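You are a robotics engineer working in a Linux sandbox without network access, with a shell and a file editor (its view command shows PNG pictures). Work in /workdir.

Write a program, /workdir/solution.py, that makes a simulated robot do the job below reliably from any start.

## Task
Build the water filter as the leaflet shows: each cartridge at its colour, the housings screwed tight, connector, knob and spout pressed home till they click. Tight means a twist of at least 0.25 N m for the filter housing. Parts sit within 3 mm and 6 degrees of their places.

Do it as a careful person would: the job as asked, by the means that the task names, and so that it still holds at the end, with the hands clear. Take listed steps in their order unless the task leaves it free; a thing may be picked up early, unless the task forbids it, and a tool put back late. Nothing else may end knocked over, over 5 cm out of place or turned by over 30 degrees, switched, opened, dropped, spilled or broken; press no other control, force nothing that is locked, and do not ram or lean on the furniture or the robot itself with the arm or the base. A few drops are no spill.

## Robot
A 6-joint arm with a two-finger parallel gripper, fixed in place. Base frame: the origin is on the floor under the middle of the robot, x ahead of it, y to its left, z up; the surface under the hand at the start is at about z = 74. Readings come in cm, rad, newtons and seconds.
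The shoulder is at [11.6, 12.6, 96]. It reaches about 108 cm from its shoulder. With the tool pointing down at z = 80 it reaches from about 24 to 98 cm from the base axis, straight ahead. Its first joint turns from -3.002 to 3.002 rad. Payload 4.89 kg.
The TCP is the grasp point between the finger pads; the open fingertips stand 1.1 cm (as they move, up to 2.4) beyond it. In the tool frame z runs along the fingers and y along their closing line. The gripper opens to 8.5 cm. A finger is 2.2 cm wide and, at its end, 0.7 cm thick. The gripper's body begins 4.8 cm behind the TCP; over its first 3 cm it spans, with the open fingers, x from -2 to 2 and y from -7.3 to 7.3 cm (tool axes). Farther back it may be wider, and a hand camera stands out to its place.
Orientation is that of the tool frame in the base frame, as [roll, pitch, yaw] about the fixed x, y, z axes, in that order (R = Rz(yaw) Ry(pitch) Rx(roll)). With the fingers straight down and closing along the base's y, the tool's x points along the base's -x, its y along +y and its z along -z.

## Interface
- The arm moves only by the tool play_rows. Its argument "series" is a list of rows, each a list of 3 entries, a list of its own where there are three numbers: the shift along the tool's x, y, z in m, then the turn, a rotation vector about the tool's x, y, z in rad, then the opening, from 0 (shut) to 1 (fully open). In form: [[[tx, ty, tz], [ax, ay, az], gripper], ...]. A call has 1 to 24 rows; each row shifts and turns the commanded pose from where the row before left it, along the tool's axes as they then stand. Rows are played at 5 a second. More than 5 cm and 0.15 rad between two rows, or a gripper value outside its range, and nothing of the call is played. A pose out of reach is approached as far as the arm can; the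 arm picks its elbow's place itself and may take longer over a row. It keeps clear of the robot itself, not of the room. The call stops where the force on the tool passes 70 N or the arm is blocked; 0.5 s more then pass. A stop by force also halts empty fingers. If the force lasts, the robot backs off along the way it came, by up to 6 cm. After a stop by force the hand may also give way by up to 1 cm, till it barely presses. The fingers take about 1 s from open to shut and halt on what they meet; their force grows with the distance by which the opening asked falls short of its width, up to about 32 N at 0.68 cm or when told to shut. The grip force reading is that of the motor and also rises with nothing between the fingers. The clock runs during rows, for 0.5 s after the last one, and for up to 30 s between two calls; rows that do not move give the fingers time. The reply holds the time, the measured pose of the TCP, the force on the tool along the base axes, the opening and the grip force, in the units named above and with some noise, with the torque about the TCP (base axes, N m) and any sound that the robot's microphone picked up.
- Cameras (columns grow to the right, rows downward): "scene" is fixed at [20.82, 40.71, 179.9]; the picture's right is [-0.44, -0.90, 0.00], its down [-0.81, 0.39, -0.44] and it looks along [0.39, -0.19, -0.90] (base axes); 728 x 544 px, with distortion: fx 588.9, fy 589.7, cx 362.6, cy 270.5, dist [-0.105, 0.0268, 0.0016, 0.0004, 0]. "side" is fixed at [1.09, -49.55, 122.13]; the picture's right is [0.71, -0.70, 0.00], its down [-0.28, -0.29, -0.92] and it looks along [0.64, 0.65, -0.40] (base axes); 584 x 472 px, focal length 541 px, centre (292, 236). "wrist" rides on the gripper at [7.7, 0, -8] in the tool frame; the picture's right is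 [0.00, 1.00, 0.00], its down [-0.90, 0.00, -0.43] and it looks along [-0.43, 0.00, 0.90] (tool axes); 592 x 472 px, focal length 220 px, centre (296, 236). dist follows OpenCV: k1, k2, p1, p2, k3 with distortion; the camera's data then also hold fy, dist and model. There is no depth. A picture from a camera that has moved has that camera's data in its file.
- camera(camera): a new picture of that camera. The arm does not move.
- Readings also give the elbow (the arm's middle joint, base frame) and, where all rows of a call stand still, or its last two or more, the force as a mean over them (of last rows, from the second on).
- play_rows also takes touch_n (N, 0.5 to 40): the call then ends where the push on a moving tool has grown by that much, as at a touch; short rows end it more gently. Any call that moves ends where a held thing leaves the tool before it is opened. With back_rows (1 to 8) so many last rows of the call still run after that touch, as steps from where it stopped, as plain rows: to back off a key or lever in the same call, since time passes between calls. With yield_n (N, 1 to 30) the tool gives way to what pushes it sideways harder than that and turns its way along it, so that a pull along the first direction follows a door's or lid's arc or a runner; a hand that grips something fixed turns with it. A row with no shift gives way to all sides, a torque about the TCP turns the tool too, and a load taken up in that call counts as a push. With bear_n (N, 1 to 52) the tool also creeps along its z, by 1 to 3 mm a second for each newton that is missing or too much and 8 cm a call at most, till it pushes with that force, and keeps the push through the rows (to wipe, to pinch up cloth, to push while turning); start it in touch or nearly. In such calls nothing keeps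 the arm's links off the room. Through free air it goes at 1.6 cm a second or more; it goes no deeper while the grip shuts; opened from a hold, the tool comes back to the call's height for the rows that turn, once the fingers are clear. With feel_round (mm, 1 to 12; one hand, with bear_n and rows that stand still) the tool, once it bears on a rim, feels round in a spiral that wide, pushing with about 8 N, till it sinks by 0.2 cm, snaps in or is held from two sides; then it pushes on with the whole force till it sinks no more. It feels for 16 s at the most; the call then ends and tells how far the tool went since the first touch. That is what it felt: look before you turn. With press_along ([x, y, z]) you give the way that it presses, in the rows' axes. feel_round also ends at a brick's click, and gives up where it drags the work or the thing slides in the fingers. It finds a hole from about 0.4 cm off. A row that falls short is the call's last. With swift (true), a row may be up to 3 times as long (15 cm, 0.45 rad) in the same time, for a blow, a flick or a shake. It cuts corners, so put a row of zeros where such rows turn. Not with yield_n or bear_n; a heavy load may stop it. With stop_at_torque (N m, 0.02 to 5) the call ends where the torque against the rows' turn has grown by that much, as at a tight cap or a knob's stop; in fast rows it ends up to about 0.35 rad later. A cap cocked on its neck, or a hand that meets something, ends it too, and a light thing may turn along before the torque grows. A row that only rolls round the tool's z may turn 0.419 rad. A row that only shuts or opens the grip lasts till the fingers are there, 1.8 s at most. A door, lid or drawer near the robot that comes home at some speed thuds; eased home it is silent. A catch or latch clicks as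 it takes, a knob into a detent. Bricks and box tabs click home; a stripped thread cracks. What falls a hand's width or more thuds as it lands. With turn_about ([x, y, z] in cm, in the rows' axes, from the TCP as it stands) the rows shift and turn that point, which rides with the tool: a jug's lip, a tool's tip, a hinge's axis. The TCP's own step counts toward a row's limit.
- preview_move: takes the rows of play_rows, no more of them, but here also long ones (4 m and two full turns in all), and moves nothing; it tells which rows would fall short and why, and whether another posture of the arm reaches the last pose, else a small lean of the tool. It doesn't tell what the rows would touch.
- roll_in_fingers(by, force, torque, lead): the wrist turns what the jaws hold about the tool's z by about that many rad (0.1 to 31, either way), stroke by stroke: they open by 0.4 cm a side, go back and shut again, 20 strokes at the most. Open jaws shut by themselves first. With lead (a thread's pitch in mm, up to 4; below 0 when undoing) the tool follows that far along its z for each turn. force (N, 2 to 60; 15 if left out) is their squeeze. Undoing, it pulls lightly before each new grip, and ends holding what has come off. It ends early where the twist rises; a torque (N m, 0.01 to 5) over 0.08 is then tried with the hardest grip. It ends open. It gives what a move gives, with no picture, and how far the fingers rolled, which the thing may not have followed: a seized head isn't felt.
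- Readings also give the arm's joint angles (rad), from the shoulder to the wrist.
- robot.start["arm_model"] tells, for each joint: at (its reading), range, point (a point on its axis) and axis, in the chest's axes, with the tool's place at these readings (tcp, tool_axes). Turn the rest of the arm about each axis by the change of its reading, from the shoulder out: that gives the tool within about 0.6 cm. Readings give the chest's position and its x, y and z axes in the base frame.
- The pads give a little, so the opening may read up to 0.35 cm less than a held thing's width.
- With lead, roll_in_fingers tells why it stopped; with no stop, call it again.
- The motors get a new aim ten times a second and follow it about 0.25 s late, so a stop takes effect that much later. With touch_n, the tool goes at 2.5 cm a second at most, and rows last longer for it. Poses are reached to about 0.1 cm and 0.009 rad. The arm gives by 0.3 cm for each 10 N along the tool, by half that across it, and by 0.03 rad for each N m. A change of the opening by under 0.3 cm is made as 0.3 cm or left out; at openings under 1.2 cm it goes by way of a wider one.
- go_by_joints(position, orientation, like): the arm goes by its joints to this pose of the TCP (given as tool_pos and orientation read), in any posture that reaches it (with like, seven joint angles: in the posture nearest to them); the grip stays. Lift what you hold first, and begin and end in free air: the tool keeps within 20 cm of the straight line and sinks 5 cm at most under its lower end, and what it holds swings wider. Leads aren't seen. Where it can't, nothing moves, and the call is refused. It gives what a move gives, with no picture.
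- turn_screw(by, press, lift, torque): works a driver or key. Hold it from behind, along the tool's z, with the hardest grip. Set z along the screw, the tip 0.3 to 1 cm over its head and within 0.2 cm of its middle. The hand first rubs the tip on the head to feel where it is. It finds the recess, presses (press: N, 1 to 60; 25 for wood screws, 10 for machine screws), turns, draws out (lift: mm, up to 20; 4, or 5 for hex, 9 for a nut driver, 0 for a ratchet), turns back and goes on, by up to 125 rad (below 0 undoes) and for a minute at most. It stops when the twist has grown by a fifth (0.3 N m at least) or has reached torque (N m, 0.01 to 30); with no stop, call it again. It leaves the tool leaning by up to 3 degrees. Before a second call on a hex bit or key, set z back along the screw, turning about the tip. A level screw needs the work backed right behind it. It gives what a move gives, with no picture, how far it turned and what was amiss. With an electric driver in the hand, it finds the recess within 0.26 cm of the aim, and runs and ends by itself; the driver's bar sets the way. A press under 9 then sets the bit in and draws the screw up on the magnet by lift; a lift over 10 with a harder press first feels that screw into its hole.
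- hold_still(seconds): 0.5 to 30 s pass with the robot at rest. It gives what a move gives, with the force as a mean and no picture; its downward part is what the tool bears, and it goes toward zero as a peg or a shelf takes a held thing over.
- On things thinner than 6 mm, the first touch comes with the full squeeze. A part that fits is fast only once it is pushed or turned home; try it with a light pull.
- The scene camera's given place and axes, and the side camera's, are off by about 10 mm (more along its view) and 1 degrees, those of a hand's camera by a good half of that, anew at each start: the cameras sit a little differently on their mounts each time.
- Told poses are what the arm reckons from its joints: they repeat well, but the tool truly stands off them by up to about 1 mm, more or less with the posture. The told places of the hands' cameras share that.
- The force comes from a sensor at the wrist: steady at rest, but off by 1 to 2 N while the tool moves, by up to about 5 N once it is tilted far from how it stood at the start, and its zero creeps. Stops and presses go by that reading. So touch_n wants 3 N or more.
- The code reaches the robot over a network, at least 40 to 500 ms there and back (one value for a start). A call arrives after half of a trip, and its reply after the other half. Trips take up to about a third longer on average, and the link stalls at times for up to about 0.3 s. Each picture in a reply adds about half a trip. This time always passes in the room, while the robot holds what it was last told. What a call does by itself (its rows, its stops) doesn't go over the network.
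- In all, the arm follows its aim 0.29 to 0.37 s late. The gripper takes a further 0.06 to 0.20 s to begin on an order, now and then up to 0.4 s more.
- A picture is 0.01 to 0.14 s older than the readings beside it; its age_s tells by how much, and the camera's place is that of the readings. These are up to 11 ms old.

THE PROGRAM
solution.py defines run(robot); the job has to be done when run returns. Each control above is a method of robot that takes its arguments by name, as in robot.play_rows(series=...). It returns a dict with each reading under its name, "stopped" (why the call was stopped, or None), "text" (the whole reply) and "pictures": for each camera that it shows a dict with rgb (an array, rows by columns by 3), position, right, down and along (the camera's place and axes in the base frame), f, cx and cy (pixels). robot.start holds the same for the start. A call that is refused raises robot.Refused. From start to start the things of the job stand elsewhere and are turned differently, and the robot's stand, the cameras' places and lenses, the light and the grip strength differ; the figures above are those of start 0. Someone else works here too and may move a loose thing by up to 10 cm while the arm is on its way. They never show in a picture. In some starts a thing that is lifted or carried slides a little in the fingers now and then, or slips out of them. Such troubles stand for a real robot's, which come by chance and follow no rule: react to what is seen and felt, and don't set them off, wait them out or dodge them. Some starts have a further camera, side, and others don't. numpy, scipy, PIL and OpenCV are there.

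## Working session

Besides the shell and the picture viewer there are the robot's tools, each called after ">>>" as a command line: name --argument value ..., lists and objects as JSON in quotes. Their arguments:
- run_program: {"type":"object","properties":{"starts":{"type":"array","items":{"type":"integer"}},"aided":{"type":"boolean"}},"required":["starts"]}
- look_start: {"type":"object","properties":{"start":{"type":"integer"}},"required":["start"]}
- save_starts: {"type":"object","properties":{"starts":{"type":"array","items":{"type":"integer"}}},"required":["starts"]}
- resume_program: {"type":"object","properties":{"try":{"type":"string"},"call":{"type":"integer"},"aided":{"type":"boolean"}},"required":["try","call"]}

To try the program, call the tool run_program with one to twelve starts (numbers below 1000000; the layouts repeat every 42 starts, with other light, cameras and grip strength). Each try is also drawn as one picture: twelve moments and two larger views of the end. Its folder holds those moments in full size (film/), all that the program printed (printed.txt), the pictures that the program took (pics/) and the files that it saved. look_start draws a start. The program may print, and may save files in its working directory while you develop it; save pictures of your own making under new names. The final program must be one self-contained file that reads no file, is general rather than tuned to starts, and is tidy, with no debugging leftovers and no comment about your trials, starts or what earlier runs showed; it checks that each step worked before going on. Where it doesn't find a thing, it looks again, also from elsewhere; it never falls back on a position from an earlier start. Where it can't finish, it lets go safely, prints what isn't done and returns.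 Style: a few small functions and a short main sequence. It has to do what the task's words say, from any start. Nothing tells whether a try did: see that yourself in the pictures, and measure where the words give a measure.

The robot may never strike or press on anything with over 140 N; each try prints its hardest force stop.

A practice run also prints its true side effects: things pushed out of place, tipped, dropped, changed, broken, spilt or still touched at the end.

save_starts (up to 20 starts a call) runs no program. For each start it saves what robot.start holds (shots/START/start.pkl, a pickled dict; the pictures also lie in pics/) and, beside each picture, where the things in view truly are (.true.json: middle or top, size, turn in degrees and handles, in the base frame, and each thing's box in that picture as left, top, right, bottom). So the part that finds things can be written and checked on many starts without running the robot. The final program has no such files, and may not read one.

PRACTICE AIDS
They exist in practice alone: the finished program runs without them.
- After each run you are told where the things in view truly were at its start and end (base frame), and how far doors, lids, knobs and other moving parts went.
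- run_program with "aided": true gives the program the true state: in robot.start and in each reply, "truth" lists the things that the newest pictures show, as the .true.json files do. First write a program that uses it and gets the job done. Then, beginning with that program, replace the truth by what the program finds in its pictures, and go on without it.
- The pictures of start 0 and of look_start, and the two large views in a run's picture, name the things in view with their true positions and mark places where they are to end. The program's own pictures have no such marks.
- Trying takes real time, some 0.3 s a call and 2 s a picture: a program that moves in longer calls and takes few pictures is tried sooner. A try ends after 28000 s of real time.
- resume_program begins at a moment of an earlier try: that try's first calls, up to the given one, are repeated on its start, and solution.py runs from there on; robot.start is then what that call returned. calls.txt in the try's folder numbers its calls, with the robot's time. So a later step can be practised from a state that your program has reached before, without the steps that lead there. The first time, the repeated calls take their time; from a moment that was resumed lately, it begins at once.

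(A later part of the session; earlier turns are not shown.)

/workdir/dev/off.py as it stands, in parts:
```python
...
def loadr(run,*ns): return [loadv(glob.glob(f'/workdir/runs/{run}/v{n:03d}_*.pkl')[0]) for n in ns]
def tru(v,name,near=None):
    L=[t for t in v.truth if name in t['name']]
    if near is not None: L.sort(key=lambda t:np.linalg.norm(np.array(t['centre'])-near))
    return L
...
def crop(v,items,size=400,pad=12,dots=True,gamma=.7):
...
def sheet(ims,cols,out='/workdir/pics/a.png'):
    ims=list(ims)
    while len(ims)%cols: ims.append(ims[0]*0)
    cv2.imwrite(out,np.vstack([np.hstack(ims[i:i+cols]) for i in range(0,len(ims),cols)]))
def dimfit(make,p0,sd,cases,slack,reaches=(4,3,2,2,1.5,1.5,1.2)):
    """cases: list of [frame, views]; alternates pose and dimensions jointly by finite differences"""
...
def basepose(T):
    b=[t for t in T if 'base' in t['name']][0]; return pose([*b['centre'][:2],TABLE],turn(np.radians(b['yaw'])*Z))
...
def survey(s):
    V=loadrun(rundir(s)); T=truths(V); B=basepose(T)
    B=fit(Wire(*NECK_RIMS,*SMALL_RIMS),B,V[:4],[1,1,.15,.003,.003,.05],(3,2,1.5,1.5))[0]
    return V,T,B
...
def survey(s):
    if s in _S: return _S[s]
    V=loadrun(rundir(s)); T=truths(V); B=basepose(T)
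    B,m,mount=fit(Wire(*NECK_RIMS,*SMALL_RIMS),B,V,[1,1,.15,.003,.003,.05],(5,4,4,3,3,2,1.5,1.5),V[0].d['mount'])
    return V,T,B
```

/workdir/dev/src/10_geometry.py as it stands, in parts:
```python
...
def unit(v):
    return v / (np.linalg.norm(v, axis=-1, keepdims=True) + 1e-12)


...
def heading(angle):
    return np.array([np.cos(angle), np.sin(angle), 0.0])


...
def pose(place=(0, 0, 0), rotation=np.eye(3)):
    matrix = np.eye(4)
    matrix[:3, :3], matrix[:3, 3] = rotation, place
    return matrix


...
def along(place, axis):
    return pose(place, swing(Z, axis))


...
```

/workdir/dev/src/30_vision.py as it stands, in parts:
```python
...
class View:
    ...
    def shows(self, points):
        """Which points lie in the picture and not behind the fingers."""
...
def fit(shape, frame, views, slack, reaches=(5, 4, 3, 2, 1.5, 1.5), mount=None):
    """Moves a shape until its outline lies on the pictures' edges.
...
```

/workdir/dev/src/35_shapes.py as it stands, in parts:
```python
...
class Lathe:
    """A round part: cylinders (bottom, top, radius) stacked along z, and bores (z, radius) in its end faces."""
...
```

View /workdir/pics/a.png

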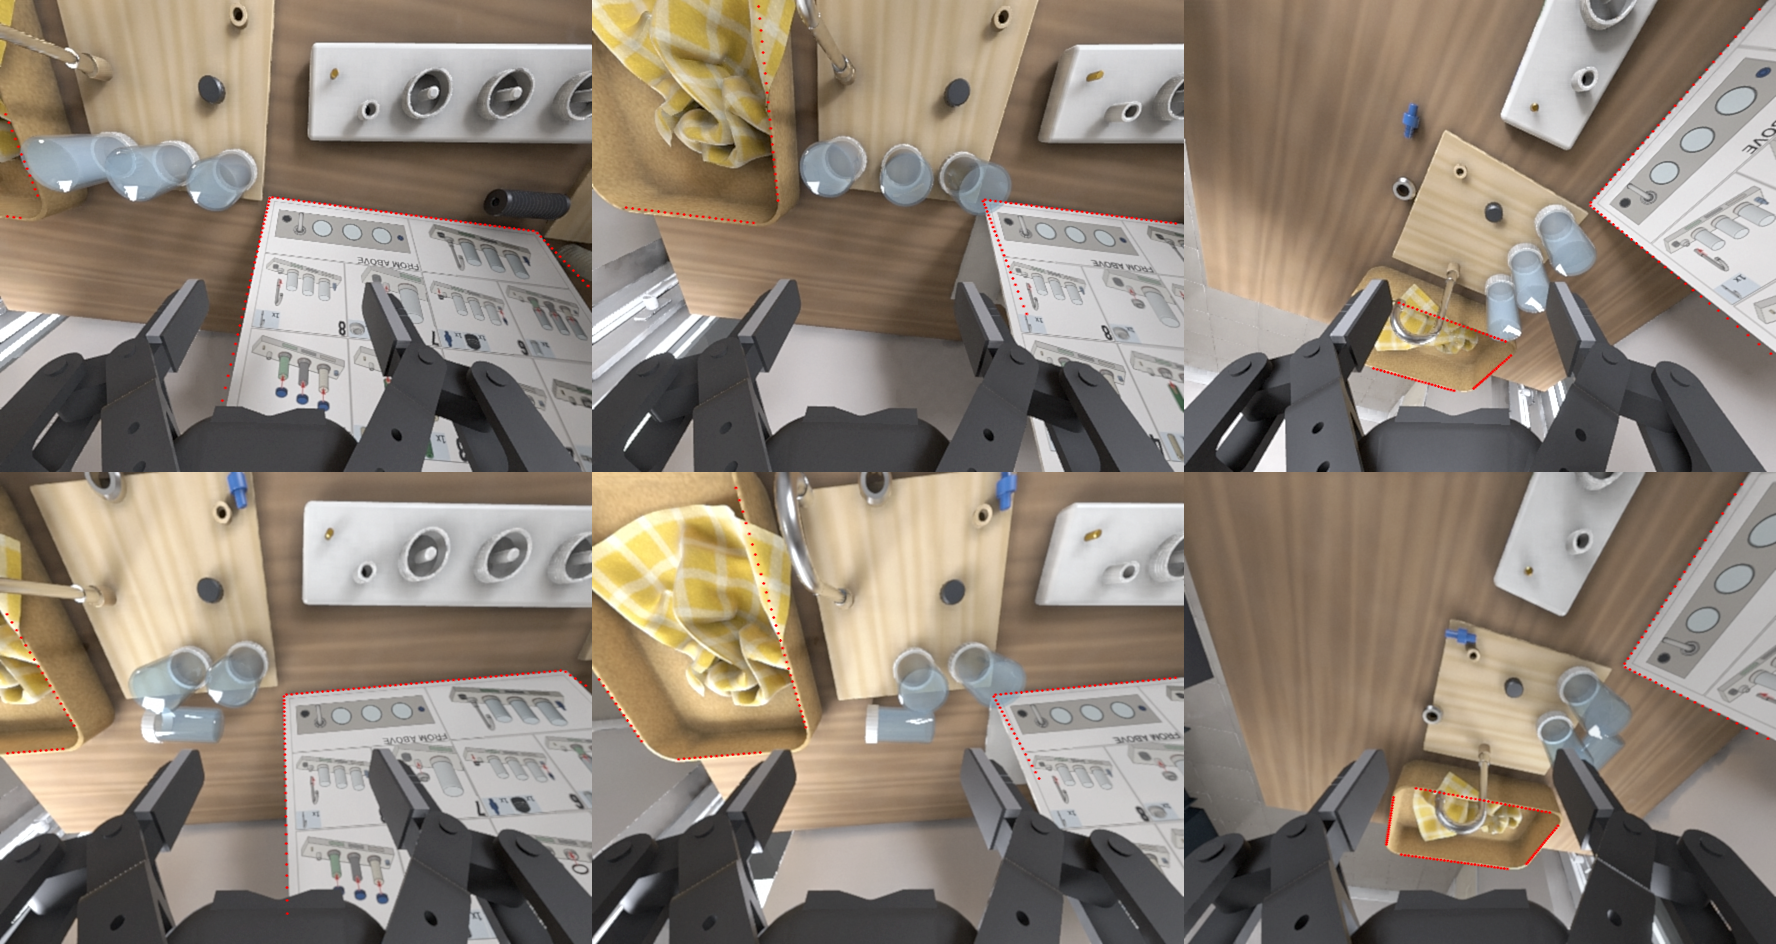

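```bash
cd /workdir/dev && ls ../runs/010_start12 ../runs/010_start31 | tr '\n' ' '; cat > m8.py <<'E'
from off import *
ims=[]
ball=Lathe([(-1.6,1.6,1.2)])
for ns,name in (((12,13,14,15,16),'connector'),((17,18,19,20,21),'collar')):
    V=loadr('010_start12',*ns)
    for v in V:
        t=tru(v,name)[0]; ims.append(crop(v,[(ball,pose(t['centre']))],340,14,False))
    print(t)
V=loadr('010_start31',*range(30,39))
for v in V[:5]:
    ims.append(cv2.resize(v.rgb[:400,96:496,::-1],(340,340)))
print(tru(V[0],'filter housing'))
sheet(ims,5)
E
python3 m8.py
```

```text
../runs/010_start12: calls.txt film film.png log.txt pics printed.txt solution.py v001_cal.pkl v002_cal.pkl v003_cal.pkl v004_cal.pkl v005_cal.pkl v006_knob.pkl v007_knob.pkl v008_knob.pkl v009_knobheld.pkl v010_knobdown.pkl v011_knobdone.pkl v012_con.pkl v013_con.pkl v014_con.pkl v015_con.pkl v016_con.pkl v017_col.pkl v018_col.pkl v019_col.pkl v020_col.pkl v021_col.pkl v022_colheld.pkl v023_coldone.pkl v024_spout.pkl v025_spoutat.pkl v026_spoutheld.pkl v027_spoutover.pkl v028_spoutdown.pkl v029_done.pkl v030_done.pkl  ../runs/010_start31: calls.txt film film.png log.txt pics printed.txt solution.py v001_cal.pkl v002_cal.pkl v003_cal.pkl v004_cal.pkl v005_cal.pkl v006_seal.pkl v007_sealgrip.pkl v008_sealheld.pkl v009_sealover.pkl v010_sealdown.pkl v011_sealdone.pkl v012_seal.pkl v013_sealgrip.pkl v014_sealheld.pkl v015_sealover.pkl v016_sealdown.pkl v017_sealdone.pkl v018_seal.pkl v019_sealgrip.pkl v020_sealheld.pkl v021_sealover.pkl v022_sealdown.pkl v023_sealdone.pkl v024_capheld.pkl v025_capdone.pkl v026_capheld.pkl v027_capdone.pkl v028_capheld.pkl v029_capdone.pkl v030_housingheld.pkl v031_housingdown.pkl v032_housingdone.pkl v033_housingheld.pkl v034_housingdown.pkl v035_housingdone.pkl v036_housingheld.pkl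 v037_housingdown.pkl v038_housingdone.pkl {'name': 'hose connector', 'centre': [52.6, -8.3, 75.9], 'size': [1.8, 1.8, 3.9], 'yaw': -117.0, 'tilt': 90, 'foot_top_z': [74.8, 76.9]}
{'name': 'spout collar', 'centre': [36.0, -8.1, 74.6], 'size': [3.3, 3.3, 1.2], 'yaw': 118.0, 'tilt': 0, 'foot_top_z': [74.0, 75.2]}
[{'name': 'filter housing', 'centre': [60.5, 25.0, 91.7], 'size': [5.6, 5.6, 9.8], 'yaw': -91.0, 'tilt': 0, 'foot_top_z': [86.8, 96.6]}, {'name': 'filter housing', 'centre': [69.0, -19.5, 79.9], 'size': [5.6, 5.6, 9.8], 'yaw': -90.0, 'tilt': 0, 'foot_top_z': [75.0, 84.8]}, {'name': 'filter housing', 'centre': [69.0, -27.3, 79.9], 'size': [5.6, 5.6, 9.8], 'yaw': -90.0, 'tilt': 0, 'foot_top_z': [75.0, 84.8]}]
```

View /workdir/pics/a.png

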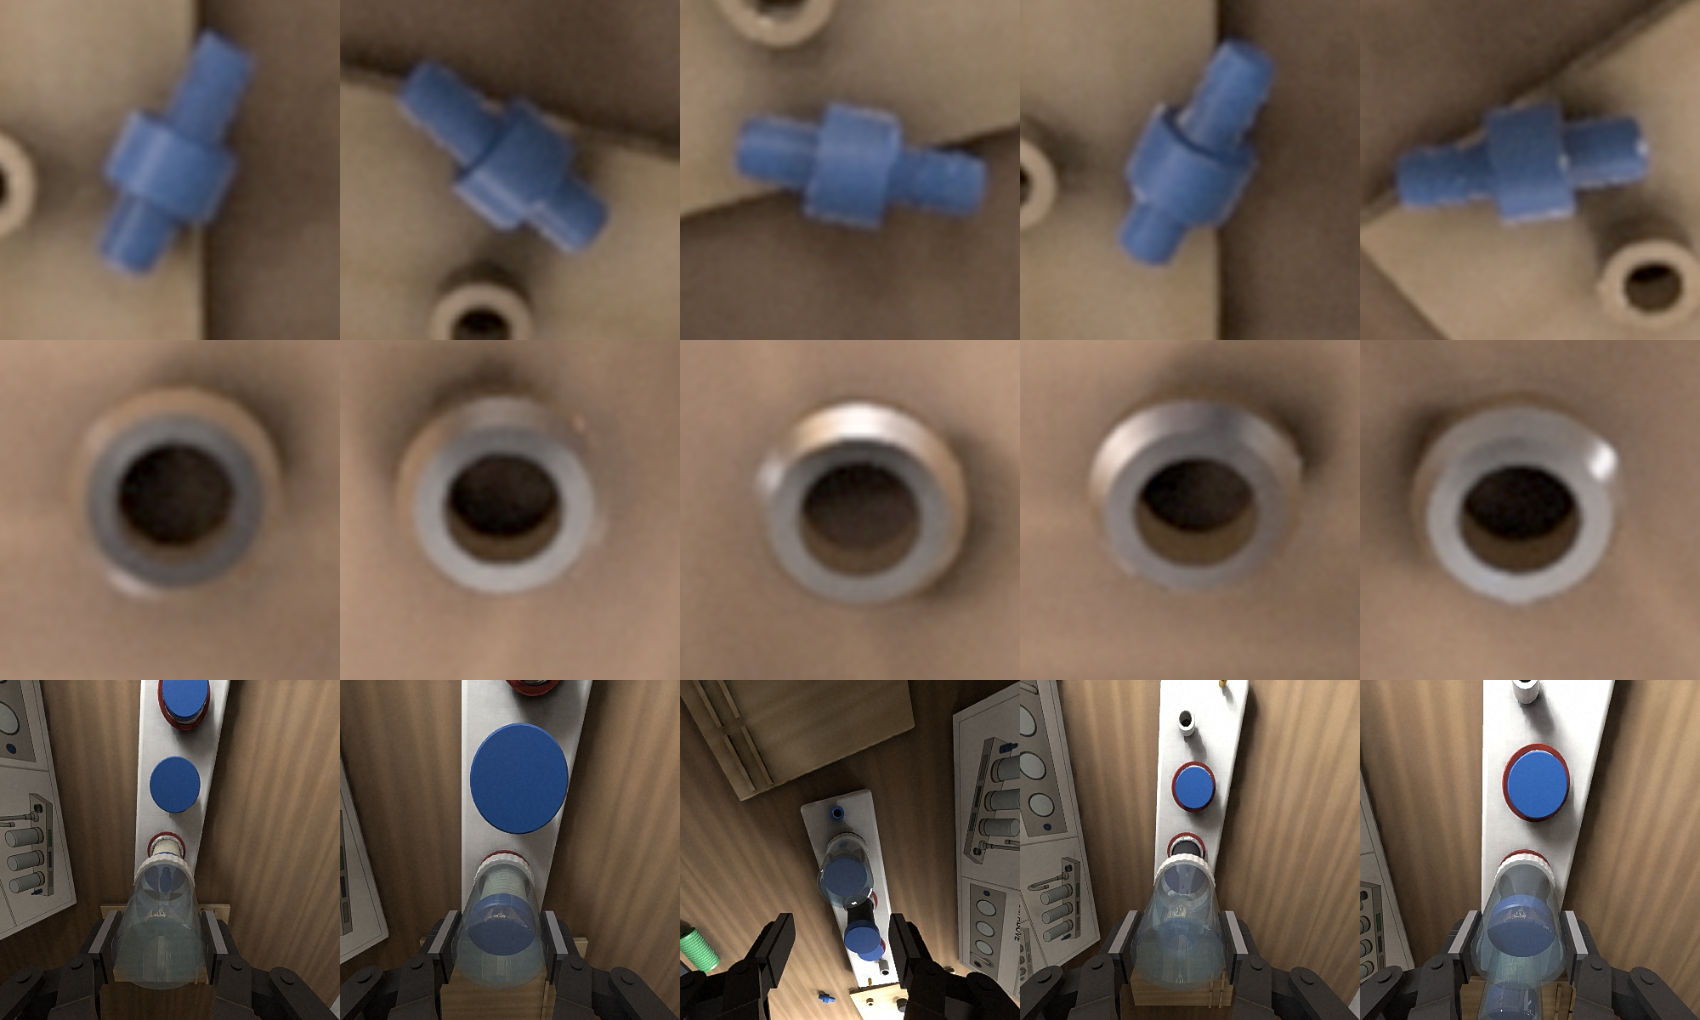

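```bash
cd /workdir/dev && cat > m13.py <<'E'
from off import *
ims=[]
V=loadr('010_start12',12,13,14,15,16); t=tru(V[0],'connector')[0]
con=lambda p:Lathe([(-1.95,p[0],p[2]),(p[0],p[1],p[3]),(p[1],p[5],p[4])],spacing=.12)
p0=[-.85,.45,.47,.9,.45,1.95]
best=max((fit(con(p0),along(t['centre'],heading(a)),V,[.3,.3,.3,.2,.2,.2],(8,6,5,4,3,2,1.5))[:2] for a in np.arange(0,6.28,.4)),key=lambda r:r[1]); print(best)
c=[[best[0],V]]; p=dimfit(con,p0,[.3,.3,.1,.1,.1,.2],c,[.3,.3,.3,.2,.2,.2]); print(c[0][0])
ims+=[crop(v,[(con(p),c[0][0])],340) for v in V]
V=loadr('010_start12',17,18,19,20,21); t=tru(V[0],'collar')[0]
col=lambda p:Lathe([(-.6,p[0],p[1]),(p[0],.6,p[2])],[(.6,p[3])],spacing=.15)
c=[[pose(t['centre']),V]]; p=dimfit(col,[0,1.65,1.4,.95],[.3,.1,.1,.1],c,[.3,.3,.1,.02,.02,.02]); print(c[0][0][:3,3],t)
ims+=[crop(v,[(col(p),c[0][0])],340) for v in V]
hou=lambda p:Lathe([(-4.9,p[0],p[1]),(p[0],p[3],p[2])],spacing=.3)
car=lambda p:Lathe([(-4.25,p[0],p[1])],[(p[0],p[2]),(-4.25,p[2])],spacing=.3)
cap=lambda p:Lathe([(-.6,p[0],p[1])],spacing=.3)
H=[];C=[];K=[]
for s in range(126,138):
    V,T,B=survey(s); o=B[:3,3]-basepose(T)[:3,3]
    for t in T:
        c0=np.array(t['centre'])+o; W=[v for v in V if v.shows(c0[None])[0] and np.linalg.norm(c0-v.eye)<42]
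        if 'filter housing' in t['name'] and t['tilt']>80:
            f,m=max((fit(hou([-3.3,2.8,2.65,4.9]),along(c0,heading(a)),W,[.2,.2,.2,.1,.1,.2])[:2] for a in np.arange(0,6.28,.3)),key=lambda r:r[1]); H.append([f,W]); print(s,'H',m,f[:3,2],f[:3,3]-c0)
        if 'cartridge' in t['name'] and t['tilt']>80:
            f,m=max((fit(car([4.25,1.85,.6]),along(c0,heading(a)),W,[.2,.2,.2,.1,.1,.2])[:2] for a in np.arange(0,3.14,.3)),key=lambda r:r[1]); C.append([f,W]); print(s,'C',m,f[:3,2],f[:3,3]-c0)
        if 'cap' in t['name'] and t['tilt']==0: K.append([pose(c0),W])
p=dimfit(hou,[-3.3,2.8,2.65,4.9],[.3,.1,.1,.2],H,[.2,.2,.2,.05,.05,.05]); ims+=[crop(min(h[1],key=lambda v:np.linalg.norm(v.eye-h[0][:3,3])),[(hou(p),h[0])],340) for h in H[:5]]
p=dimfit(car,[4.25,1.85,.6],[.3,.1,.1],C,[.2,.2,.2,.05,.05,.05]); ims+=[crop(max(h[1],key=lambda v:k*unit(v.eye-h[0][:3,3])@h[0][:3,2]),[(car(p),h[0])],340,dots=False) for h in C[:3] for k in (1,-1)][:5]
p=dimfit(cap,[.6,2.2],[.3,.1],K,[.2,.2,.2,.02,.02,.02])
sheet(ims,5)
E
time python3 m13.py
```

```text
(array([[ 0.167,  0.446, -0.879, 52.423],
       [ 0.292,  0.829,  0.476, -8.198],
       [ 0.942, -0.337,  0.008, 75.981],
       [ 0.   ,  0.   ,  0.   ,  1.   ]]), np.float32(0.6792297))
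dims [-0.824  0.342  0.515  0.939  0.496  1.901] sd [0.028 0.029 0.016 0.013 0.014 0.031] match 0.79
[[ 0.153  0.459 -0.875 52.42 ]
 [ 0.3    0.822  0.483 -8.197]
 [ 0.942 -0.337 -0.012 75.886]
 [ 0.     0.     0.     1.   ]]
dims [0.031 1.716 1.411 0.939] sd [0.046 0.008 0.009 0.009] match 0.78
[35.871 -8.01  74.636] {'name': 'spout collar', 'centre': [36.0, -8.1, 74.6], 'size': [3.3, 3.3, 1.2], 'yaw': 118.0, 'tilt': 0, 'foot_top_z': [74.0, 75.2]}
126 C 0.71315384 [-0.056  0.998 -0.001] [0.141 0.079 0.061]
126 C 0.8871126 [-0.077  0.997  0.013] [0.113 0.018 0.086]
127 C 0.8701116 [0.108 0.994 0.005] [0.062 0.067 0.05 ]
127 H 0.739073 [ 0.039  0.998 -0.049] [ 0.154  0.036 -0.016]
127 H 0.9164627 [ 0.332  0.942 -0.046] [ 0.103 -0.025  0.018]
128 C 0.76830393 [0.02 1.   0.  ] [-0.015  0.021 -0.005]
128 H 0.71508163 [ 0.972 -0.231 -0.036] [-0.041  0.131  0.011]
129 C 0.74418485 [-0.009  1.     0.024] [-0.028  0.124  0.024]
130 C 0.9190827 [ 0.998 -0.062  0.003] [0.009 0.013 0.23 ]
131 H 0.7200277 [-0.863  0.505 -0.006] [ 0.025 -0.017  0.078]
132 H 0.67079645 [-0.507  0.861 -0.028] [0.024 0.074 0.016]
132 H 0.77983516 [ 0.435  0.9   -0.03 ] [ 0.034 -0.01   0.031]
132 H 0.81143045 [-0.288 -0.957 -0.025] [ 0.134  0.136 -0.1  ]
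133 H 0.68537503 [ 0.174  0.983 -0.06 ] [-0.006 -0.082 -0.086]
134 H 0.7999721 [ 0.378  0.925 -0.03 ] [ 0.008 -0.153  0.004]
135 H 0.7009666 [-0.971  0.208  0.118] [0.128 0.074 0.138]
135 H 0.6231831 [-0.911 -0.412  0.035] [-0.028  0.106  0.072]
136 H 0.7340484 [ 0.993 -0.114 -0.024] [0.017 0.052 0.075]
136 H 0.75635576 [ 0.956 -0.292 -0.044] [0.052 0.024 0.027]
137 H 0.6239294 [-0.999  0.033 -0.016] [0.034 0.011 0.112]
137 H 0.6121844 [-0.992  0.094  0.086] [ 0.113  0.058 -0.184]
dims [-3.296  2.839  2.653  4.723] sd [0.011 0.007 0.006 0.012] match 0.76
dims [4.236 1.85  0.583] sd [0.015 0.006 0.024] match 0.82
dims [0.424 2.184] sd [0.014 0.003] match 0.94
real	0m20.024s
user	0m22.264s
sys	0m0.318s
```

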